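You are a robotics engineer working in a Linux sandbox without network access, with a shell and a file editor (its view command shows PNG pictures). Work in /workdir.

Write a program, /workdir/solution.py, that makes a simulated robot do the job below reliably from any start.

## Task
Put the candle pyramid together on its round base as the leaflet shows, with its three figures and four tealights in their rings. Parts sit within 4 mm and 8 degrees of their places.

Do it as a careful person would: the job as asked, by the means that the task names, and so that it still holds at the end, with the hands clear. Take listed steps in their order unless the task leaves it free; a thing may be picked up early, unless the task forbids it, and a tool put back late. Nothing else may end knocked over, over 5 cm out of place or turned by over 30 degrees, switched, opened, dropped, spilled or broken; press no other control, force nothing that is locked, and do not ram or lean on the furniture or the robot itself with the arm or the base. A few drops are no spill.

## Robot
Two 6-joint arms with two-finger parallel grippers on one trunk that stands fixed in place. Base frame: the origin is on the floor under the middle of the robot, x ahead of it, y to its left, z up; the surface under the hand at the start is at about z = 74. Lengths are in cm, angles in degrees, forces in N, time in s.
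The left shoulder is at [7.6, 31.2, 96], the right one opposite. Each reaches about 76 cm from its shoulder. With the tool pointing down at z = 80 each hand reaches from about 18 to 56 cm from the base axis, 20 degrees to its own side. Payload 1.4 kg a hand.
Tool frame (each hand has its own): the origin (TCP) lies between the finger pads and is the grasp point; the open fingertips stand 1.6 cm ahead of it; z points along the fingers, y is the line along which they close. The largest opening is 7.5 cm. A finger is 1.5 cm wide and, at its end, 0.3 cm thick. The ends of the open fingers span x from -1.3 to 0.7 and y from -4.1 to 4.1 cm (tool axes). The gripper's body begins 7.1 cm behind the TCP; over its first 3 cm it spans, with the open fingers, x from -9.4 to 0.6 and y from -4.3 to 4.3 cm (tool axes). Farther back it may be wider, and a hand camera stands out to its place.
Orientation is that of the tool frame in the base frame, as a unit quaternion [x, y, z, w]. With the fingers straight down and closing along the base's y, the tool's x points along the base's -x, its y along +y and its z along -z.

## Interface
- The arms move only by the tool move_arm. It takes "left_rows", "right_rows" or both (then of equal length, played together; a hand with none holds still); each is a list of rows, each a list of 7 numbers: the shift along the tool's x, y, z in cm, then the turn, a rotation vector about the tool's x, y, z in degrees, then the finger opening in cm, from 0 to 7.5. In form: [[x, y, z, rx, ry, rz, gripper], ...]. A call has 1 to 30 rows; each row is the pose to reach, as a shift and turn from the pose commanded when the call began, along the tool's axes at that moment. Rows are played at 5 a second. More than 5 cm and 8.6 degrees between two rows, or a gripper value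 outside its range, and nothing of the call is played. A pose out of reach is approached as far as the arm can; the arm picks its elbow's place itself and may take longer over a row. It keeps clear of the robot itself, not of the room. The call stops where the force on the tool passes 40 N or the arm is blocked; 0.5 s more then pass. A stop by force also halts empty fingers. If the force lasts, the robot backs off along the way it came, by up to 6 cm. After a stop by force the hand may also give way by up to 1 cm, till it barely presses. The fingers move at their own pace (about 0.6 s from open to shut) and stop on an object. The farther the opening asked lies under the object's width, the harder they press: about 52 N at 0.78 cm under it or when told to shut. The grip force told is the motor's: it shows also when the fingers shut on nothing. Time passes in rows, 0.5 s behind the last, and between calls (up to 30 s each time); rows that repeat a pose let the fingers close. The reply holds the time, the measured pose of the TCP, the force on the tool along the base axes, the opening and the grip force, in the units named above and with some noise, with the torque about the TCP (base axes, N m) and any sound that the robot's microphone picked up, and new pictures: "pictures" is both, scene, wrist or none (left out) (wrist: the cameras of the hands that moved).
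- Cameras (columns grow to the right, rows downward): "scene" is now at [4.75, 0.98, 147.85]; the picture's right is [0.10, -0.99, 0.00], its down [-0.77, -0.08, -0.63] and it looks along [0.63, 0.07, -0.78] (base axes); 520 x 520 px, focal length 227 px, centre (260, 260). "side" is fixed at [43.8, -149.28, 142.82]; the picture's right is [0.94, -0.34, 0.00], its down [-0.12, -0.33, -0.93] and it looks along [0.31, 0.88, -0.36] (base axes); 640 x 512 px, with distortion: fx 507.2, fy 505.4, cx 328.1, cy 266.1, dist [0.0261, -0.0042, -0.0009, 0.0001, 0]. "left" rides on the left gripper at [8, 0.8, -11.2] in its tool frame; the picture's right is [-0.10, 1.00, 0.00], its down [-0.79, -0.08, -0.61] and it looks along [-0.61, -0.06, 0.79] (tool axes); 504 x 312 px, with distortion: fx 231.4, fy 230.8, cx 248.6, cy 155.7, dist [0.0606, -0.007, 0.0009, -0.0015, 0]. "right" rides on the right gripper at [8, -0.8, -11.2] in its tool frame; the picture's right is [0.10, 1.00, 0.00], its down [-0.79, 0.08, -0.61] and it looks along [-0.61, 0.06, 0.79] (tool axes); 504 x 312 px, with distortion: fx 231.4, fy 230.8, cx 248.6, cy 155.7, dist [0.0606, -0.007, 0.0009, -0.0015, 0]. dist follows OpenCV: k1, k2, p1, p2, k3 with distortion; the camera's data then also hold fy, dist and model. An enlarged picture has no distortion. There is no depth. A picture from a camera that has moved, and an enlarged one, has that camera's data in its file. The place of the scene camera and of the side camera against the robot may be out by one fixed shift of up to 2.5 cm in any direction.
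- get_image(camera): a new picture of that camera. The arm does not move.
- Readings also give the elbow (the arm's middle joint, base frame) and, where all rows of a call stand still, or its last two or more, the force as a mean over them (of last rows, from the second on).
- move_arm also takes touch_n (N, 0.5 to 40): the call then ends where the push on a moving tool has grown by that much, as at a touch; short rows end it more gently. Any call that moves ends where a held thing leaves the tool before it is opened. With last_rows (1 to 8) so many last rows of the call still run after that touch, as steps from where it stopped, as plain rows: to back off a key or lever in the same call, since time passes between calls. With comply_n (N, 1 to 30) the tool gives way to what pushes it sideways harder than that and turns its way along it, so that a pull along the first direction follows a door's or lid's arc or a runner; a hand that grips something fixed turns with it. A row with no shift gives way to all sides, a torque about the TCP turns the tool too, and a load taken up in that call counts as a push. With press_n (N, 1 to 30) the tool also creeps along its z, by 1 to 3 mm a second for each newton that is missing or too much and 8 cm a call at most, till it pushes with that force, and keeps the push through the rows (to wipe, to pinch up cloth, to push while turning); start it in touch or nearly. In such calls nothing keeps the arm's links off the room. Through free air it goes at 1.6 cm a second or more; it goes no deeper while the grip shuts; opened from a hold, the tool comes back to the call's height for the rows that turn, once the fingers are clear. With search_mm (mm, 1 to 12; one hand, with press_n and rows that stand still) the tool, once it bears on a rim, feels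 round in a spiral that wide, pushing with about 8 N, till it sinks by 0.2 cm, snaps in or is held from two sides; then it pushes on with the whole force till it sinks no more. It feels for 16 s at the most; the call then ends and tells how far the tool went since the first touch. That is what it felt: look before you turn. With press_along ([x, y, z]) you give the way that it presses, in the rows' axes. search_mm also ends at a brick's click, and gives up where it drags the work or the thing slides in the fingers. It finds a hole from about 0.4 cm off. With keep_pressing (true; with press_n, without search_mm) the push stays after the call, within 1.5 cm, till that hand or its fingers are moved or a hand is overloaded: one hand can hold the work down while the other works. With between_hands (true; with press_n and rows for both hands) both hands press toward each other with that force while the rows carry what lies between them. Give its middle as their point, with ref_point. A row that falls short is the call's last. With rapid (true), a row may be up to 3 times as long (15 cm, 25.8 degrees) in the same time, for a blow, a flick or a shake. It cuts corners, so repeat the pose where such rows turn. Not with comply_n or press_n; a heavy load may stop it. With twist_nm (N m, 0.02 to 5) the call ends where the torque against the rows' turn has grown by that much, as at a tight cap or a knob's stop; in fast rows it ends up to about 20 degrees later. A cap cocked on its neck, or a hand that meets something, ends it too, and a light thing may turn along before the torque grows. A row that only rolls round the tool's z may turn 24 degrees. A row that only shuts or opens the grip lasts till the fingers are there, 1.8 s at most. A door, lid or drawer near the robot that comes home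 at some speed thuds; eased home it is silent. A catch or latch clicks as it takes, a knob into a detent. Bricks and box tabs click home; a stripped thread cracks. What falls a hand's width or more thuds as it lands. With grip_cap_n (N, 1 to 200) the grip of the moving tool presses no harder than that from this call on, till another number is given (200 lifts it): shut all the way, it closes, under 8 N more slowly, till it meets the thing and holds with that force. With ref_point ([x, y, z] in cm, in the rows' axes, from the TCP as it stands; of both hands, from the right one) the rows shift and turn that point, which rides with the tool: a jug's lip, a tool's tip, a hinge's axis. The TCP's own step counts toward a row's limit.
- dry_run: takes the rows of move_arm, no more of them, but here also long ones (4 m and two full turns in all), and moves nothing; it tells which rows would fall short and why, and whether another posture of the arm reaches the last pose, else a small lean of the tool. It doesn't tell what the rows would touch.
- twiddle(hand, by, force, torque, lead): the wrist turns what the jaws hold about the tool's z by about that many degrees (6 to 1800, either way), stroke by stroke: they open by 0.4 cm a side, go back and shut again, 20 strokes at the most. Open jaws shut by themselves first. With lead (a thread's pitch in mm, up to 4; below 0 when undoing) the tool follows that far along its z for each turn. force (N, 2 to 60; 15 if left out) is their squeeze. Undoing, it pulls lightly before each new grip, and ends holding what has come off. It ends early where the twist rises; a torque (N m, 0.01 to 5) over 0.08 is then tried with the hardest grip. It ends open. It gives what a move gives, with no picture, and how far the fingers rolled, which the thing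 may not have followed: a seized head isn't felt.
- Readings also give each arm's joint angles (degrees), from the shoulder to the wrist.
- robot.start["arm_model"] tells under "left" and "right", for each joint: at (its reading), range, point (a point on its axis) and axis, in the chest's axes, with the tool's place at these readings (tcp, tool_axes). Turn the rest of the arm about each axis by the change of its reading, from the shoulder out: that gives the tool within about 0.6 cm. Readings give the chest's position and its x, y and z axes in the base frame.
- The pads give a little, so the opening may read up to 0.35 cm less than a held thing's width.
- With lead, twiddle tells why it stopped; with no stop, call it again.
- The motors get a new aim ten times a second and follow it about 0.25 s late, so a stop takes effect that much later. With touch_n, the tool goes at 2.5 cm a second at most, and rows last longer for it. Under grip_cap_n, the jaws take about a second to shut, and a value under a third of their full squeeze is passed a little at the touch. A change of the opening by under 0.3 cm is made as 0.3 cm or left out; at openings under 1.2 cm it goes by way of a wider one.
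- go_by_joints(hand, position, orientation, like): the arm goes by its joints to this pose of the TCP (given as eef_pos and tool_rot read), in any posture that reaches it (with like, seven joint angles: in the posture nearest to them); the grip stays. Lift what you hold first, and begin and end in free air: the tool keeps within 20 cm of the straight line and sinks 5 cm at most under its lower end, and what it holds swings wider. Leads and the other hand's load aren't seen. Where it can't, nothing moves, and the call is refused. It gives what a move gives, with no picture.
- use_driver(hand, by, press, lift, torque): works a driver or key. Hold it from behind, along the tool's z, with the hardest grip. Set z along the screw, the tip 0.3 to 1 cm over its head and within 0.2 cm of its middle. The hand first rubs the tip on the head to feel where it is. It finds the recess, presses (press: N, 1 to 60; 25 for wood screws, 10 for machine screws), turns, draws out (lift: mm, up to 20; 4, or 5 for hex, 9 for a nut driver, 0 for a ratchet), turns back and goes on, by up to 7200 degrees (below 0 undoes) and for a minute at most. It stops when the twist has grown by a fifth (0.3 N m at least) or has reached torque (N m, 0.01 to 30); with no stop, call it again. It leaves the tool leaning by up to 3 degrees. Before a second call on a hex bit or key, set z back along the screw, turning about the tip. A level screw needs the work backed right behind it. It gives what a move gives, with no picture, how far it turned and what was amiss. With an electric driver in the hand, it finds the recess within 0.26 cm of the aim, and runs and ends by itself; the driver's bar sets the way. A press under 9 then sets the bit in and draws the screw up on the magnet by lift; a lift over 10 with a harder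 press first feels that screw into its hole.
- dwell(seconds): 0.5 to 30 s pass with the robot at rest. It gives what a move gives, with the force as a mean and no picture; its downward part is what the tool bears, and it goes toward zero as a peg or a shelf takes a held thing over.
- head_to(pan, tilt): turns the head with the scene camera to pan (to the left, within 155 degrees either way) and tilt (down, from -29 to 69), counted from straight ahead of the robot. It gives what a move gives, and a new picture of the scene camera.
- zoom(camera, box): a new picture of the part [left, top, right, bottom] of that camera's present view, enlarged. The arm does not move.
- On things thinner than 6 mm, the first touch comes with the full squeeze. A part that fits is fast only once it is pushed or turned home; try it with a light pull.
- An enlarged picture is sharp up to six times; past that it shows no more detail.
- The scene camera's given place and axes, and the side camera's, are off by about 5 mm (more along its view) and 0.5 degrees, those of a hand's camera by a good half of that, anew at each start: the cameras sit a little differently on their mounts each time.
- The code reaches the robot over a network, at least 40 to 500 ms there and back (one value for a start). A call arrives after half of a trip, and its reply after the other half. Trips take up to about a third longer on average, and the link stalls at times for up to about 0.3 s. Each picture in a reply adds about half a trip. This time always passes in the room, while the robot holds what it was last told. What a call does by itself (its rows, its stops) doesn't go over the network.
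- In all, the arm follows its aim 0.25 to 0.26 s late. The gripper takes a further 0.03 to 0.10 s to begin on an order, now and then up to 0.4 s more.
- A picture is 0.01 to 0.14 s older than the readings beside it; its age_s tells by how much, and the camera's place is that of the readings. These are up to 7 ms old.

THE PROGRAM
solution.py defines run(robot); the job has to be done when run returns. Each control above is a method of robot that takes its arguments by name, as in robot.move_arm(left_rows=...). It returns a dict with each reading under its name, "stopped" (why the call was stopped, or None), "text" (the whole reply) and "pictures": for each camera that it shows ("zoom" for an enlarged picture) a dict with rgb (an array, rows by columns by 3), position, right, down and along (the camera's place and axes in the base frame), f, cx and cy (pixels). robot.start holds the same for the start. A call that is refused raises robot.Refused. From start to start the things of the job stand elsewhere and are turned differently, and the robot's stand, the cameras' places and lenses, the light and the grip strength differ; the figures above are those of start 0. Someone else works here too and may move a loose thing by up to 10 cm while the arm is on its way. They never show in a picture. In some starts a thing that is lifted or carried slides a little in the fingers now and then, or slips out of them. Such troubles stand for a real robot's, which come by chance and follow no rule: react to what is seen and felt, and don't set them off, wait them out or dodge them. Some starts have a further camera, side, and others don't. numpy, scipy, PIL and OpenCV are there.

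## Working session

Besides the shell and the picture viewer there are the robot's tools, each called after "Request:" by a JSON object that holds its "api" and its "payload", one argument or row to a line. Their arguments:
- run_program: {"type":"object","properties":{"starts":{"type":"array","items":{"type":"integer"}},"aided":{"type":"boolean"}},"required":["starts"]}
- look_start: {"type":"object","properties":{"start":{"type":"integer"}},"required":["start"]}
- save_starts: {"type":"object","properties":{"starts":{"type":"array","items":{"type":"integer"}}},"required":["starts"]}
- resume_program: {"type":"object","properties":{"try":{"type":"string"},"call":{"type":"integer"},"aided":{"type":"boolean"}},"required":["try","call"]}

Start 0 reads:
clock: 0.0
left_eef_pos: [25.37, 47.44, 95.92]
left_tool_rot: [-0.002, 1.0, 0.01, -0.002]
left_force: [-0.7, 0.8, -0.2]
left_ft_torque: [0.01, 0.07, -0.03]
left_finger_gap: 7.5
left_grasp_force: 0.1
left_joint angles: [-35.7, 4.7, 0.0, 104.5, 70.3, 91.1, -35.5]
left_elbow: [9.4, 32.41, 122.31]
right_eef_pos: [31.78, -8.74, 96.04]
right_tool_rot: [-0.001, 1.0, -0.007, -0.011]
right_force: [0.4, -0.5, -0.5]
right_ft_torque: [-0.04, 0.0, 0.0]
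right_finger_gap: 7.5
right_grasp_force: 0.1
right_joint angles: [35.1, 23.0, 0.0, 81.5, 77.0, 89.9, 35.0]
right_elbow: [16.09, -22.89, 120.3]
chest position: [0.01, -0.0, 96.02]
chest axes: [[1.0, 0.0, 0.0], [0.0, 1.0, 0.0], [0.0, 0.0, 1.0]]
head pan, tilt: [6.0, 51.0]
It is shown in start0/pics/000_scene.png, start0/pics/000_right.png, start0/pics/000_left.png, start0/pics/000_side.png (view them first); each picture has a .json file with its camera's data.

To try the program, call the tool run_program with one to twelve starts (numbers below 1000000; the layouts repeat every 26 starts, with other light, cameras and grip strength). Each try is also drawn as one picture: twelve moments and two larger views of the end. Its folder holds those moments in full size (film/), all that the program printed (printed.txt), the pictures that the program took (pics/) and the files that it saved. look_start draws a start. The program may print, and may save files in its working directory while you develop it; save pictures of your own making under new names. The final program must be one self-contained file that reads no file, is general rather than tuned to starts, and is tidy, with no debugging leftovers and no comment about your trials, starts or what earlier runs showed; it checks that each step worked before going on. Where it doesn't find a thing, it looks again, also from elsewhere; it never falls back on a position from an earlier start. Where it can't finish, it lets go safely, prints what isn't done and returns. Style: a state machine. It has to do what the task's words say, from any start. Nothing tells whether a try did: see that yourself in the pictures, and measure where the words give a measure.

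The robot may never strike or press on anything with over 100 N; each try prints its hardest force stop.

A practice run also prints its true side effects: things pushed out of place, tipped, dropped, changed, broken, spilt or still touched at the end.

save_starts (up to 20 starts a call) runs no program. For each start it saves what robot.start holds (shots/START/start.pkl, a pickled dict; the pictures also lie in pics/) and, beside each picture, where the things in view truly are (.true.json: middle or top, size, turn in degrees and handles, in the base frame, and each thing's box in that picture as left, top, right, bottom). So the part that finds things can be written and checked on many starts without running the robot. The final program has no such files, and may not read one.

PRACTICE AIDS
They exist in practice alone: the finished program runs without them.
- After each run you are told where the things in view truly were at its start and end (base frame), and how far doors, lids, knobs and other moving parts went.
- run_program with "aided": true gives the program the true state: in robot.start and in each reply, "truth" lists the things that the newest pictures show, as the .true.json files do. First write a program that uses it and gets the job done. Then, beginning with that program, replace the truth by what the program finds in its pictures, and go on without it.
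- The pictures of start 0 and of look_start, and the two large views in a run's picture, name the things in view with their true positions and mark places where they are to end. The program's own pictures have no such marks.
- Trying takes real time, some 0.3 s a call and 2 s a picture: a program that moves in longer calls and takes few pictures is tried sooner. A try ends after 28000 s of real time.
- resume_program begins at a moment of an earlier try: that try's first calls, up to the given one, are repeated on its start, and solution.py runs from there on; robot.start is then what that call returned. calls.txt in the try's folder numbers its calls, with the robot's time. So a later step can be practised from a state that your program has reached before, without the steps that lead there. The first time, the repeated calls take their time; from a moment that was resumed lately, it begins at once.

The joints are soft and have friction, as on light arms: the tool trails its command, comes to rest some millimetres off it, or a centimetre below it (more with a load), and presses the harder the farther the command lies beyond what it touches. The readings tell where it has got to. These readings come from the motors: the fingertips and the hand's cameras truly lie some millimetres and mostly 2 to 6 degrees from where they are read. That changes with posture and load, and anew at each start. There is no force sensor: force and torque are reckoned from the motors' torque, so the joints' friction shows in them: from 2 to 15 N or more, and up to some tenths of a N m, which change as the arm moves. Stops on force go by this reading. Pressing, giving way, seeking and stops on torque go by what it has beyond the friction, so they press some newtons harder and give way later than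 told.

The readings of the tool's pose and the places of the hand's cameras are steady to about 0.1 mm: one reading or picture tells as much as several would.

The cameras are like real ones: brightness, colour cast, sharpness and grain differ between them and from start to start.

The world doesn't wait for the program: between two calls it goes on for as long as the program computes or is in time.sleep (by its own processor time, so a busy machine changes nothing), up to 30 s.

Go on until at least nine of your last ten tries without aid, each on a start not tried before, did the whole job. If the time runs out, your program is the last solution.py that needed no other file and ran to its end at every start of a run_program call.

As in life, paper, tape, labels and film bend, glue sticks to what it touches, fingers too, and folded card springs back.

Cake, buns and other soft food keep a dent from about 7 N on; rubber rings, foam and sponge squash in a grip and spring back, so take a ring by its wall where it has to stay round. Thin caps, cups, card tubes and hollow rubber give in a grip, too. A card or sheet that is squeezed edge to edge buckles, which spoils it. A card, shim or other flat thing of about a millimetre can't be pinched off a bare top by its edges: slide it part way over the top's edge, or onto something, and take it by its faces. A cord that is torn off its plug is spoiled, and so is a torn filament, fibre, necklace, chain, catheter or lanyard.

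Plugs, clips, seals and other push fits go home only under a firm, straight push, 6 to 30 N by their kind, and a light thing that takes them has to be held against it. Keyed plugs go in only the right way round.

```bash
cd /workdir; ls -laR . | head -50; cat start0/pics/*.json; nproc; free -g; python3 -V; pip list 2>/dev/null
```

```text
.:
total 16
drwxr-xr-x  4 agent agent 4096 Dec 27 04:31 .
drwxr-xr-x 22 root  root  4096 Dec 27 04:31 ..
drwxr-xr-x  2 agent agent 4096 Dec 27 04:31 pics
drwxr-xr-x  3 agent agent 4096 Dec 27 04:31 start0

./pics:
total 8
drwxr-xr-x 2 agent agent 4096 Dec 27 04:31 .
drwxr-xr-x 4 agent agent 4096 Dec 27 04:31 ..

./start0:
total 12
drwxr-xr-x 3 agent agent 4096 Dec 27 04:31 .
drwxr-xr-x 4 agent agent 4096 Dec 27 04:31 ..
drwxr-xr-x 2 agent agent 4096 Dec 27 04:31 pics

./start0/pics:
total 1408
drwxr-xr-x 2 agent agent   4096 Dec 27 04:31 .
drwxr-xr-x 3 agent agent   4096 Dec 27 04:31 ..
-rw-r--r-- 1 agent agent    275 Jan  1  1970 000_left.json
-rw-r--r-- 1 agent agent 222216 Jan  1  1970 000_left.png
-rw-r--r-- 1 agent agent    273 Jan  1  1970 000_right.json
-rw-r--r-- 1 agent agent 226435 Jan  1  1970 000_right.png
-rw-r--r-- 1 agent agent    193 Jan  1  1970 000_scene.json
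-rw-r--r-- 1 agent agent 428366 Jan  1  1970 000_scene.png
-rw-r--r-- 1 agent agent    276 Jan  1  1970 000_side.json
-rw-r--r-- 1 agent agent 529479 Jan  1  1970 000_side.png
{"position": [17.36, 47.94, 107.11], "right": [0.0947, 0.9953, 0.0206], "down": [0.7887, -0.0876, 0.6085], "along": [0.6075, -0.0414, -0.7933], "f": 231.4, "cx": 248.6, "cy": 155.7, "fy": 230.8, "dist": [0.0606, -0.007, 0.0009, -0.0015, 0], "model": "radial", "age_s": 0.023}{"position": [24.04, -9.27, 107.4], "right": [-0.0992, 0.995, -0.0105], "down": [0.7997, 0.0861, 0.5942], "along": [0.5921, 0.0505, -0.8043], "f": 231.4, "cx": 248.6, "cy": 155.7, "fy": 230.8, "dist": [0.0606, -0.007, 0.0009, -0.0015, 0], "model": "radial", "age_s": 0.039}{"position": [4.75, 0.98, 147.85], "right": [0.1044, -0.9945, 0.0], "down": [-0.7732, -0.0812, -0.629], "along": [0.6255, 0.0657, -0.7774], "f": 226.7, "cx": 260.0, "cy": 260.0, "age_s": 0.025}{"position": [43.8, -149.28, 142.82], "right": [0.9418, -0.3362, 0.0], "down": [-0.1195, -0.3348, -0.9347], "along": [0.3142, 0.8803, -0.3554], "f": 507.2, "cx": 328.1, "cy": 266.1, "fy": 505.4, "dist": [0.0261, -0.0042, -0.0009, 0.0001, 0], "model": "radial", "age_s": 0.034}2
               total        used        free      shared  buff/cache   available
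Mem:               3           0           3           0           0           3
Swap:              0           0           0
Python 3.13.15
```

View /workdir/start0/pics/000_scene.png

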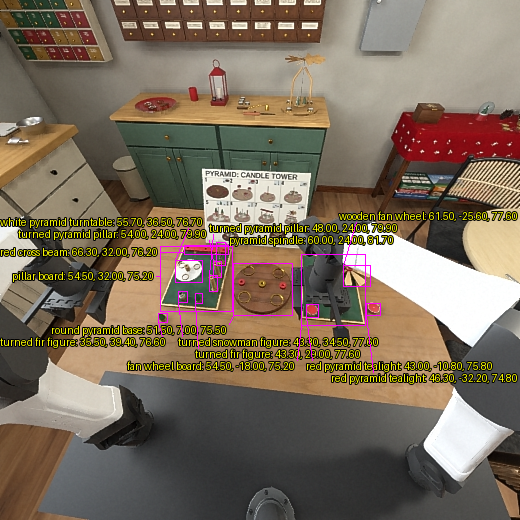

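View /workdir/start0/pics/000_right.png

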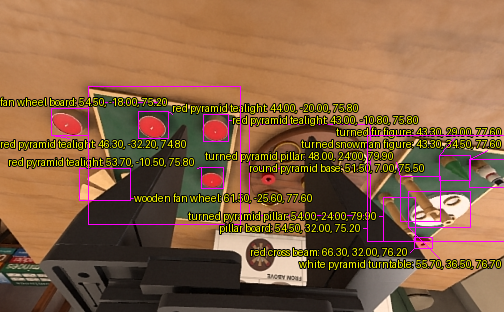

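View /workdir/start0/pics/000_left.png

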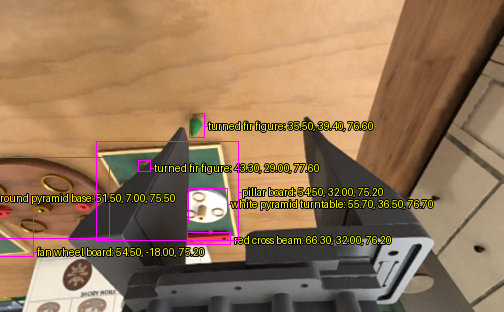

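View /workdir/start0/pics/000_side.png

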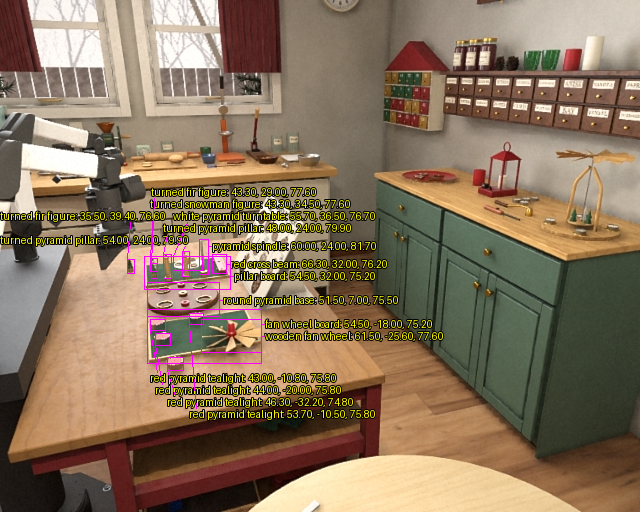

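Request:
{"api": "save_starts", "payload": {
  "starts": [0,1,2,3,4,5,6,7,8,9,10,11,12]
}}

```text
shots/0: start.pkl, pics/000_scene.true.json, pics/000_right.true.json, pics/000_left.true.json, pics/000_side.true.json
shots/1: start.pkl, pics/000_scene.true.json, pics/000_right.true.json, pics/000_left.true.json, pics/000_side.true.json
shots/2: start.pkl, pics/000_scene.true.json, pics/000_right.true.json, pics/000_left.true.json, pics/000_side.true.json
shots/3: start.pkl, pics/000_scene.true.json, pics/000_right.true.json, pics/000_left.true.json, pics/000_side.true.json
shots/4: start.pkl, pics/000_scene.true.json, pics/000_right.true.json, pics/000_left.true.json, pics/000_side.true.json
shots/5: start.pkl, pics/000_scene.true.json, pics/000_right.true.json, pics/000_left.true.json, pics/000_side.true.json
shots/6: start.pkl, pics/000_scene.true.json, pics/000_right.true.json, pics/000_left.true.json, pics/000_side.true.json
shots/7: start.pkl, pics/000_scene.true.json, pics/000_right.true.json, pics/000_left.true.json, pics/000_side.true.json
shots/8: start.pkl, pics/000_scene.true.json, pics/000_right.true.json, pics/000_left.true.json, pics/000_side.true.json
shots/9: start.pkl, pics/000_scene.true.json, pics/000_right.true.json, pics/000_left.true.json, pics/000_side.true.json
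shots/10: start.pkl, pics/000_scene.true.json, pics/000_right.true.json, pics/000_left.true.json, pics/000_side.true.json
shots/11: start.pkl, pics/000_scene.true.json, pics/000_right.true.json, pics/000_left.true.json, pics/000_side.true.json
shots/12: start.pkl, pics/000_scene.true.json, pics/000_right.true.json, pics/000_left.true.json, pics/000_side.true.json
```

```bash
cd /workdir; cat > solution.py <<'E'
import numpy as np, pickle
def run(robot):
    s=robot.start
    print(s.keys())
    print({k:v for k,v in s.items() if k!='pictures'})
    for box in ([195,160,320,235],[200,165,260,200],[255,165,315,200],[200,195,260,230],[255,195,315,230],[150,235,240,325],[220,245,310,335],[295,245,385,335]):
        r=robot.zoom(camera='scene',box=box)
        print(r['text'])
        print({k:(v.shape if k=='rgb' else v) for k,v in r['pictures']['zoom'].items()})
E
```

```text
(no output)
```

Request:
{"api": "run_program", "payload": {
  "starts": [0],
  "aided": true
}}

```text
start 0: the program ran to its end; ended at 1 s after 8 calls; force stops 0; side effects: none; picture: runs/002_start0/film.png
truly, at the start (base frame, cm): round pyramid base middle [51.5, 7.0, 75.5], turned -90.0 degrees; pyramid spindle middle [60.0, 24.0, 81.7], turned -90.0 degrees; turned pyramid pillar middle [54.0, 24.0, 79.9], turned -90.0 degrees; turned pyramid pillar middle [48.0, 24.0, 79.9], turned -90.0 degrees; red cross beam middle [66.3, 32.0, 76.2], turned -90.0 degrees; white pyramid turntable middle [55.7, 36.5, 76.7], turned -90.0 degrees; turned snowman figure middle [43.3, 34.5, 77.6], turned -90.0 degrees; turned fir figure middle [35.5, 39.4, 76.6], turned -69.0 degrees; turned fir figure middle [43.3, 29.0, 77.6], turned -90.0 degrees; wooden fan wheel middle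 [61.5, -25.6, 77.6], turned -56.0 degrees; red pyramid tealight middle [43.0, -10.8, 75.8], turned -90.0 degrees; red pyramid tealight middle [44.0, -20.0, 75.8], turned -2.0 degrees; red pyramid tealight middle [46.3, -32.2, 74.8], turned -39.0 degrees; red pyramid tealight middle [53.7, -10.5, 75.8], turned -90.0 degrees; fan wheel board middle [54.5, -18.0, 75.2], turned -90.0 degrees; pillar board middle [54.5, 32.0, 75.2], turned -90.0 degrees
truly, at the end (base frame, cm): round pyramid base middle [51.5, 7.0, 75.5], turned -90.0 degrees; pyramid spindle middle [60.0, 24.0, 81.7], turned -90.0 degrees; turned pyramid pillar middle [54.0, 24.0, 79.9], turned -90.0 degrees; turned pyramid pillar middle [48.0, 24.0, 79.9], turned -90.0 degrees; red cross beam middle [66.3, 32.0, 76.2], turned -90.0 degrees; white pyramid turntable middle [55.7, 36.5, 76.7], turned -90.0 degrees; turned snowman figure middle [43.3, 34.5, 77.6], turned -90.0 degrees; turned fir figure middle [35.5, 39.4, 76.6], turned -69.0 degrees; turned fir figure middle [43.3, 29.0, 77.6], turned -90.0 degrees; wooden fan wheel middle [61.5, -25.6, 77.6], turned -56.0 degrees; red pyramid tealight middle [43.0, -10.8, 75.8], turned -90.0 degrees; red pyramid tealight middle [44.0, -20.0, 75.8], turned -2.0 degrees; red pyramid tealight middle [46.3, -32.2, 74.8], turned -39.0 degrees; red pyramid tealight middle [53.7, -10.5, 75.8], turned -90.0 degrees; fan wheel board middle [54.5, -18.0, 75.2], turned -90.0 degrees; pillar board middle [54.5, 32.0, 75.2], turned -90.0 degrees
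97, -0.0017, 0.0231], [-0.002, 0.9999, -0.0132], [-0.0231, -0.0133, -0.9996]]}}}
4.16 times; it has an f, cx and cy of its own
{'position': array([  4.75,   0.98, 147.85]), 'right': array([ 0.1044, -0.9945,  0.    ]), 'down': array([-0.7732, -0.0812, -0.629 ]), 'along': array([ 0.6255,  0.0657, -0.7774]), 'f': 943.1, 'cx': 270.4, 'cy': 520.0, 'age_s': 0.026, 'rgb': (520, 520, 3)}
8.67 times; it has an f, cx and cy of its own
{'position': array([  4.75,   0.98, 147.85]), 'right': array([ 0.1044, -0.9945,  0.    ]), 'down': array([-0.7732, -0.0812, -0.629 ]), 'along': array([ 0.6255,  0.0657, -0.7774]), 'f': 1964.7, 'cx': 520.0, 'cy': 931.7, 'age_s': 0.023, 'rgb': (520, 520, 3)}
8.67 times; it has an f, cx and cy of its own
{'position': array([  4.75,   0.98, 147.85]), 'right': array([ 0.1044, -0.9945,  0.    ]), 'down': array([-0.7732, -0.0812, -0.629 ]), 'along': array([ 0.6255,  0.0657, -0.7774]), 'f': 1964.7, 'cx': 43.3, 'cy': 931.7, 'age_s': 0.04, 'rgb': (520, 520, 3)}
8.67 times; it has an f, cx and cy of its own
{'position': array([  4.75,   0.98, 147.85]), 'right': array([ 0.1044, -0.9945,  0.    ]), 'down': array([-0.7732, -0.0812, -0.629 ]), 'along': array([ 0.6255,  0.0657, -0.7774]), 'f': 1964.7, 'cx': 520.0, 'cy': 671.7, 'age_s': 0.024, 'rgb': (520, 520, 3)}
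8.67 times; it has an f, cx and cy of its own
{'position': array([  4.75,   0.98, 147.85]), 'right': array([ 0.1044, -0.9945,  0.    ]), 'down': array([-0.7732, -0.0812, -0.629 ]), 'along': array([ 0.6255,  0.0657, -0.7774]), 'f': 1964.7, 'cx': 43.3, 'cy': 671.7, 'age_s': 0.051, 'rgb': (520, 520, 3)}
5.78 times; it has an f, cx and cy of its own
{'position': array([  4.75,   0.98, 147.85]), 'right': array([ 0.1044, -0.9945,  0.    ]), 'down': array([-0.7732, -0.0812, -0.629 ]), 'along': array([ 0.6255,  0.0657, -0.7774]), 'f': 1309.8, 'cx': 635.6, 'cy': 144.4, 'age_s': 0.025, 'rgb': (520, 520, 3)}
5.78 times; it has an f, cx and cy of its own
{'position': array([  4.75,   0.98, 147.85]), 'right': array([ 0.1044, -0.9945,  0.    ]), 'down': array([-0.7732, -0.0812, -0.629 ]), 'along': array([ 0.6255,  0.0657, -0.7774]), 'f': 1309.8, 'cx': 231.1, 'cy': 86.7, 'age_s': 0.043, 'rgb': (520, 520, 3)}
5.78 times; it has an f, cx and cy of its own
{'position': array([  4.75,   0.98, 147.85]), 'right': array([ 0.1044, -0.9945,  0.    ]), 'down': array([-0.7732, -0.0812, -0.629 ]), 'along': array([ 0.6255,  0.0657, -0.7774]), 'f': 1309.8, 'cx': -202.2, 'cy': 86.7, 'age_s': 0.037, 'rgb': (520, 520, 3)}
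```

```bash
cd /workdir; ls -R runs | head -60; head -c 6000 runs/002_start0/printed.txt; echo; cat shots/0/pics/000_scene.true.json; cat runs/002_start0/calls.txt
```

```text
runs:
002_start0

runs/002_start0:
calls.txt
film
film.png
pics
printed.txt
solution.py

runs/002_start0/film:
00_0s.png
01_0s.png
02_0s.png
03_0s.png
04_0s.png
05_0s.png
06_1s.png
07_1s.png
08_1s.png
09_1s.png
10_1s.png
11_1s.png

runs/002_start0/pics:
000_left.json
000_left.png
000_right.json
000_right.png
000_scene.json
000_scene.png
000_side.json
000_side.png
001_zoom.json
001_zoom.png
002_zoom.json
002_zoom.png
003_zoom.json
003_zoom.png
004_zoom.json
004_zoom.png
005_zoom.json
005_zoom.png
006_zoom.json
006_zoom.png
007_zoom.json
007_zoom.png
008_zoom.json
008_zoom.png
dict_keys(['stopped', 'text', 'clock', 'left_eef_pos', 'left_tool_rot', 'left_force', 'left_ft_torque', 'left_finger_gap', 'left_grasp_force', 'left_joint angles', 'left_elbow', 'right_eef_pos', 'right_tool_rot', 'right_force', 'right_ft_torque', 'right_finger_gap', 'right_grasp_force', 'right_joint angles', 'right_elbow', 'chest position', 'chest axes', 'head pan, tilt', 'truth', 'pictures', 'arm_model'])
{'stopped': None, 'text': 'clock: 0.0\nleft_eef_pos: [25.37, 47.44, 95.92]\nleft_tool_rot: [-0.002, 1.0, 0.01, -0.002]\nleft_force: [-0.7, 0.8, -0.2]\nleft_ft_torque: [0.01, 0.07, -0.03]\nleft_finger_gap: 7.5\nleft_grasp_force: 0.1\nleft_joint angles: [-35.7, 4.7, 0.0, 104.5, 70.3, 91.1, -35.5]\nleft_elbow: [9.4, 32.41, 122.31]\nright_eef_pos: [31.78, -8.74, 96.04]\nright_tool_rot: [-0.001, 1.0, -0.007, -0.011]\nright_force: [0.4, -0.5, -0.5]\nright_ft_torque: [-0.04, 0.0, 0.0]\nright_finger_gap: 7.5\nright_grasp_force: 0.1\nright_joint angles: [35.1, 23.0, 0.0, 81.5, 77.0, 89.9, 35.0]\nright_elbow: [16.09, -22.89, 120.3]\nchest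 position: [0.01, -0.0, 96.02]\nchest axes: [[1.0, 0.0, 0.0], [0.0, 1.0, 0.0], [0.0, 0.0, 1.0]]\nhead pan, tilt: [6.0, 51.0]', 'clock': 0.0, 'left_eef_pos': [25.37, 47.44, 95.92], 'left_tool_rot': [-0.002, 1.0, 0.01, -0.002], 'left_force': [-0.7, 0.8, -0.2], 'left_ft_torque': [0.01, 0.07, -0.03], 'left_finger_gap': 7.5, 'left_grasp_force': 0.1, 'left_joint angles': [-35.7, 4.7, 0.0, 104.5, 70.3, 91.1, -35.5], 'left_elbow': [9.4, 32.41, 122.31], 'right_eef_pos': [31.78, -8.74, 96.04], 'right_tool_rot': [-0.001, 1.0, -0.007, -0.011], 'right_force': [0.4, -0.5, -0.5], 'right_ft_torque': [-0.04, 0.0, 0.0], 'right_finger_gap': 7.5, 'right_grasp_force': 0.1, 'right_joint angles': [35.1, 23.0, 0.0, 81.5, 77.0, 89.9, 35.0], 'right_elbow': [16.09, -22.89, 120.3], 'chest position': [0.01, -0.0, 96.02], 'chest axes': [[1.0, 0.0, 0.0], [0.0, 1.0, 0.0], [0.0, 0.0, 1.0]], 'head pan, tilt': [6.0, 51.0], 'truth': [{'name': 'round pyramid base', 'centre': [51.5, 7.0, 75.5], 'size': [22.0, 22.0, 3.0], 'yaw': -90.0, 'tilt': 0, 'foot_top_z': [74.0, 77.0]}, {'name': 'pyramid spindle', 'centre': [60.0, 24.0, 81.7], 'size': [2.4, 2.4, 13.3], 'yaw': -90.0, 'tilt': 0, 'foot_top_z': [75.1, 88.4]}, {'name': 'turned pyramid pillar', 'centre': [54.0, 24.0, 79.9], 'size': [1.7, 1.7, 9.7], 'yaw': -90.0, 'tilt': 0, 'foot_top_z': [75.1, 84.8]}, {'name': 'turned pyramid pillar', 'centre': [48.0, 24.0, 79.9], 'size': [1.7, 1.7, 9.7], 'yaw': -90.0, 'tilt': 0, 'foot_top_z': [75.1, 84.8]}, {'name': 'red cross beam', 'centre': [66.3, 32.0, 76.2], 'size': [18.0, 2.4, 0.9], 'yaw': -90.0, 'tilt': 0, 'foot_top_z': [75.8, 76.7]}, {'name': 'white pyramid turntable', 'centre': [55.7, 36.5, 76.7], 'size': [10.4, 10.4, 3.4], 'yaw': -90.0, 'tilt': 0, 'foot_top_z': [75.0, 78.4]}, {'name': 'turned snowman figure', 'centre':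 [43.3, 34.5, 77.6], 'size': [2.0, 2.0, 5.2], 'yaw': -90.0, 'tilt': 0, 'foot_top_z': [75.0, 80.2]}, {'name': 'turned fir figure', 'centre': [35.5, 39.4, 76.6], 'size': [2.1, 2.1, 5.2], 'yaw': -69.0, 'tilt': 0, 'foot_top_z': [74.0, 79.2]}, {'name': 'turned fir figure', 'centre': [43.3, 29.0, 77.6], 'size': [2.1, 2.1, 5.2], 'yaw': -90.0, 'tilt': 0, 'foot_top_z': [75.0, 80.2]}, {'name': 'wooden fan wheel', 'centre': [61.5, -25.6, 77.6], 'size': [15.6, 15.6, 5.3], 'yaw': -56.0, 'tilt': 0, 'foot_top_z': [75.0, 80.3]}, {'name': 'red pyramid tealight', 'centre': [43.0, -10.8, 75.8], 'size': [3.8, 3.8, 1.7], 'yaw': -90.0, 'tilt': 0, 'foot_top_z': [75.0, 76.7]}, {'name': 'red pyramid tealight', 'centre': [44.0, -20.0, 75.8], 'size': [3.8, 3.8, 1.7], 'yaw': -2.0, 'tilt': 0, 'foot_top_z': [75.0, 76.7]}, {'name': 'red pyramid tealight', 'centre': [46.3, -32.2, 74.8], 'size': [3.8, 3.8, 1.7], 'yaw': -39.0, 'tilt': 0, 'foot_top_z': [74.0, 75.7]}, {'name': 'red pyramid tealight', 'centre': [53.7, -10.5, 75.8], 'size': [3.8, 3.8, 1.7], 'yaw': -90.0, 'tilt': 0, 'foot_top_z': [75.0, 76.7]}, {'name': 'fan wheel board', 'centre': [54.5, -18.0, 75.2], 'size': [21.0, 28.5, 2.4], 'yaw': -90.0, 'tilt': 0, 'foot_top_z': [74.0, 76.4]}, {'name': 'pillar board', 'centre': [54.5, 32.0, 75.2], 'size': [21.0, 28.5, 2.4], 'yaw': -90.0, 'tilt': 0, 'foot_top_z': [74.0, 76.4]}], 'arm_model': {'left': {'at': [-35.71, 4.73, 0.0, 104.46, 70.33, 91.06, -35.53], 'range': [[-148.0, 173.0], [-88.0, 118.0], [0.0, 0.0], [2.0, 175.0], [-88.0, 88.0], [2.0, 178.0], [-118.0, 118.0]], 'point': [[6.0, 30.0, -4.09], [7.63, 31.17, 0.0], [7.63, 31.17, 0.0], [9.39, 32.44, 26.31], [29.78, 47.09, 23.92], [33.04, 49.44, 16.56], [29.82, 47.2, 12.99]], 'axis': [[0.0, 0.0, -1.0], [-0.5837, 0.812, 0.0], [0.0, 0.0, 0.0], [-0.5837,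 0.812, 0.0], [-0.5837, 0.812, 0.0], [0.812, 0.5837, 0.0083], [0.0041, -0.0199, 0.9998]], 'slides': [False, False, False, False, False, False, False], 'tcp': [25.36, 47.45, -0.09], 'tool_axes': [[-1.0, -0.0032, 0.004], [-0.0031, 0.9998, 0.02], [-0.0041, 0.0199, -0.9998]]}, 'right': {'at': [35.11, 23.05, 0.0, 81.46, 77.01, 89.86, 35.0], 'range': [[-148.0, 173.0], [-88.0, 118.0], [0.0, 0.0], [2.0, 175.0], [-88.0, 88.0], [2.0, 178.0], [-118.0, 118.0]], 'point': [[6.0, -30.0, -4.09], [7.63, -28.85, 0.0], [7.63, -28.85, 0.0], [16.09, -22.9, 24.29], [36.72, -8.39, 23.96], [39.79, -6.24, 16.46], [36.48, -8.56, 13.04]], 'axis': [[0.0, 0.0, 1.0], [-0.5752, 0.818, 0.0], [0.0, 0.0, 0.0], [-0.5752, 0.818, 0.0], [-0.5752, 0.818, 0.0], [-0.8177, -0.575, 0.0265], [-0.0231, -0.0133, -0.9996]], 'slides': [False, False, False, False, False, False, False], 'tcp': [31.78, -8.74, 0.04], 'tool_axes': [[-0.9997, -0.0017, 0.0231], [-0.002, 0.9999, -0.0132], [-0.0231, -0.0133, -0.9996]]}}}
4.16 times; it has an f, cx and cy of its own
{'position': array([  4.75,   0.98, 147.85]), 'right': array([ 0.1044, -0.9945,  0.    ]), 'down': array([-0.7732, -0.0812, -0.629 ]), 'along': array([ 0.6255,  0.0657, -0.7774]), 'f': 943.1, 'cx': 270.4, 'cy': 520.0, 'age_s': 0.026, 'rgb': (520, 520, 3)}
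8.67 times; it has an f, cx and cy of its own
{'position': array([  
{"time_s": 0.0, "things": [{"name": "round pyramid base", "centre": [51.5, 7.0, 75.5], "size": [22.0, 22.0, 3.0], "yaw": -90.0, "tilt": 0, "foot_top_z": [74.0, 77.0], "box": [233, 263, 292, 315]}, {"name": "pyramid spindle", "centre": [60.0, 24.0, 81.7], "size": [2.4, 2.4, 13.3], "yaw": -90.0, "tilt": 0, "foot_top_z": [75.1, 88.4], "box": [216, 242, 225, 265]}, {"name": "turned pyramid pillar", "centre": [54.0, 24.0, 79.9], "size": [1.7, 1.7, 9.7], "yaw": -90.0, "tilt": 0, "foot_top_z": [75.1, 84.8], "box": [213, 261, 221, 277]}, {"name": "turned pyramid pillar", "centre": [48.0, 24.0, 79.9], "size": [1.7, 1.7, 9.7], "yaw": -90.0, "tilt": 0, "foot_top_z": [75.1, 84.8], "box": [209, 275, 217, 291]}, {"name": "red cross beam", "centre": [66.3, 32.0, 76.2], "size": [18.0, 2.4, 0.9], "yaw": -90.0, "tilt": 0, "foot_top_z": [75.8, 76.7], "box": [184, 245, 228, 254]}, {"name": "white pyramid turntable", "centre": [55.7, 36.5, 76.7], "size": [10.4, 10.4, 3.4], "yaw": -90.0, "tilt": 0, "foot_top_z": [75.0, 78.4], "box": [175, 260, 202, 282]}, {"name": "turned snowman figure", "centre": [43.3, 34.5, 77.6], "size": [2.0, 2.0, 5.2], "yaw": -90.0, "tilt": 0, "foot_top_z": [75.0, 80.2], "box": [178, 291, 187, 302]}, {"name": "turned fir figure", "centre": [35.5, 39.4, 76.6], "size": [2.1, 2.1, 5.2], "yaw": -69.0, "tilt": 0, "foot_top_z": [74.0, 79.2], "box": [158, 313, 167, 322]}, {"name": "turned fir figure", "centre": [43.3, 29.0, 77.6], "size": [2.1, 2.1, 5.2], "yaw": -90.0, "tilt": 0, "foot_top_z": [75.0, 80.2], "box": [195, 293, 202, 303]}, {"name": "wooden fan wheel", "centre": [61.5, -25.6, 77.6], "size": [15.6, 15.6, 5.3], "yaw": -56.0, "tilt": 0, "foot_top_z": [75.0, 80.3], "box": [343, 265, 370, 286]}, {"name":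 "red pyramid tealight", "centre": [43.0, -10.8, 75.8], "size": [3.8, 3.8, 1.7], "yaw": -90.0, "tilt": 0, "foot_top_z": [75.0, 76.7], "box": [306, 304, 318, 317]}, {"name": "red pyramid tealight", "centre": [44.0, -20.0, 75.8], "size": [3.8, 3.8, 1.7], "yaw": -2.0, "tilt": 0, "foot_top_z": [75.0, 76.7]}, {"name": "red pyramid tealight", "centre": [46.3, -32.2, 74.8], "size": [3.8, 3.8, 1.7], "yaw": -39.0, "tilt": 0, "foot_top_z": [74.0, 75.7], "box": [366, 303, 380, 315]}, {"name": "red pyramid tealight", "centre": [53.7, -10.5, 75.8], "size": [3.8, 3.8, 1.7], "yaw": -90.0, "tilt": 0, "foot_top_z": [75.0, 76.7]}, {"name": "fan wheel board", "centre": [54.5, -18.0, 75.2], "size": [21.0, 28.5, 2.4], "yaw": -90.0, "tilt": 0, "foot_top_z": [74.0, 76.4], "box": [301, 254, 365, 325]}, {"name": "pillar board", "centre": [54.5, 32.0, 75.2], "size": [21.0, 28.5, 2.4], "yaw": -90.0, "tilt": 0, "foot_top_z": [74.0, 76.4], "box": [160, 246, 232, 311]}]}1 0.1 s zoom
2 0.2 s zoom
3 0.4 s zoom
4 0.5 s zoom
5 0.7 s zoom
6 0.8 s zoom
7 1.0 s zoom
8 1.1 s zoom
```

View /workdir/runs/002_start0/pics/001_zoom.png

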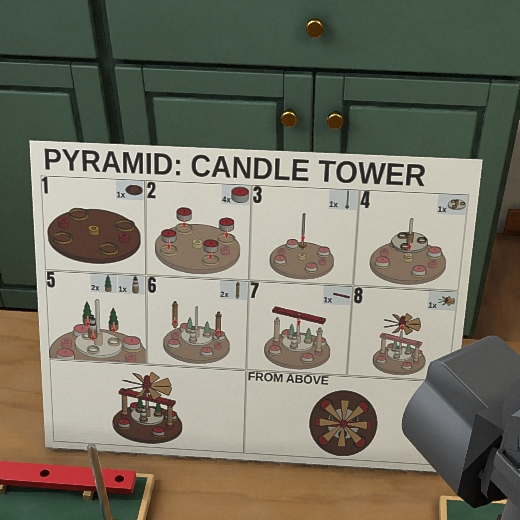

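```bash
cd /workdir; mkdir -p tmp; cat > mont.py <<'E'
import sys,cv2,numpy as np
def mont(files,out,cols,scale=1.0):
    ims=[cv2.imread(f) if isinstance(f,str) else f for f in files]
    ims=[cv2.resize(i,None,fx=scale,fy=scale,interpolation=cv2.INTER_CUBIC if scale>1 else cv2.INTER_AREA) for i in ims]
    h=max(i.shape[0] for i in ims);w=max(i.shape[1] for i in ims)
    rows=(len(ims)+cols-1)//cols
    M=np.zeros((rows*h,cols*w,3),np.uint8)
    for k,i in enumerate(ims):
        M[k//cols*h:k//cols*h+i.shape[0],k%cols*w:k%cols*w+i.shape[1]]=i
    cv2.imwrite(out,M)
if __name__=='__main__':
    mont(sys.argv[4:],sys.argv[1],int(sys.argv[2]),float(sys.argv[3]))
E
P=runs/002_start0/pics; python3 mont.py tmp/a.png 2 1.3 $P/00[2-5]_zoom.png; python3 mont.py tmp/b.png 3 1.2 $P/00[6-8]_zoom.png
```

```text
(no output)
```

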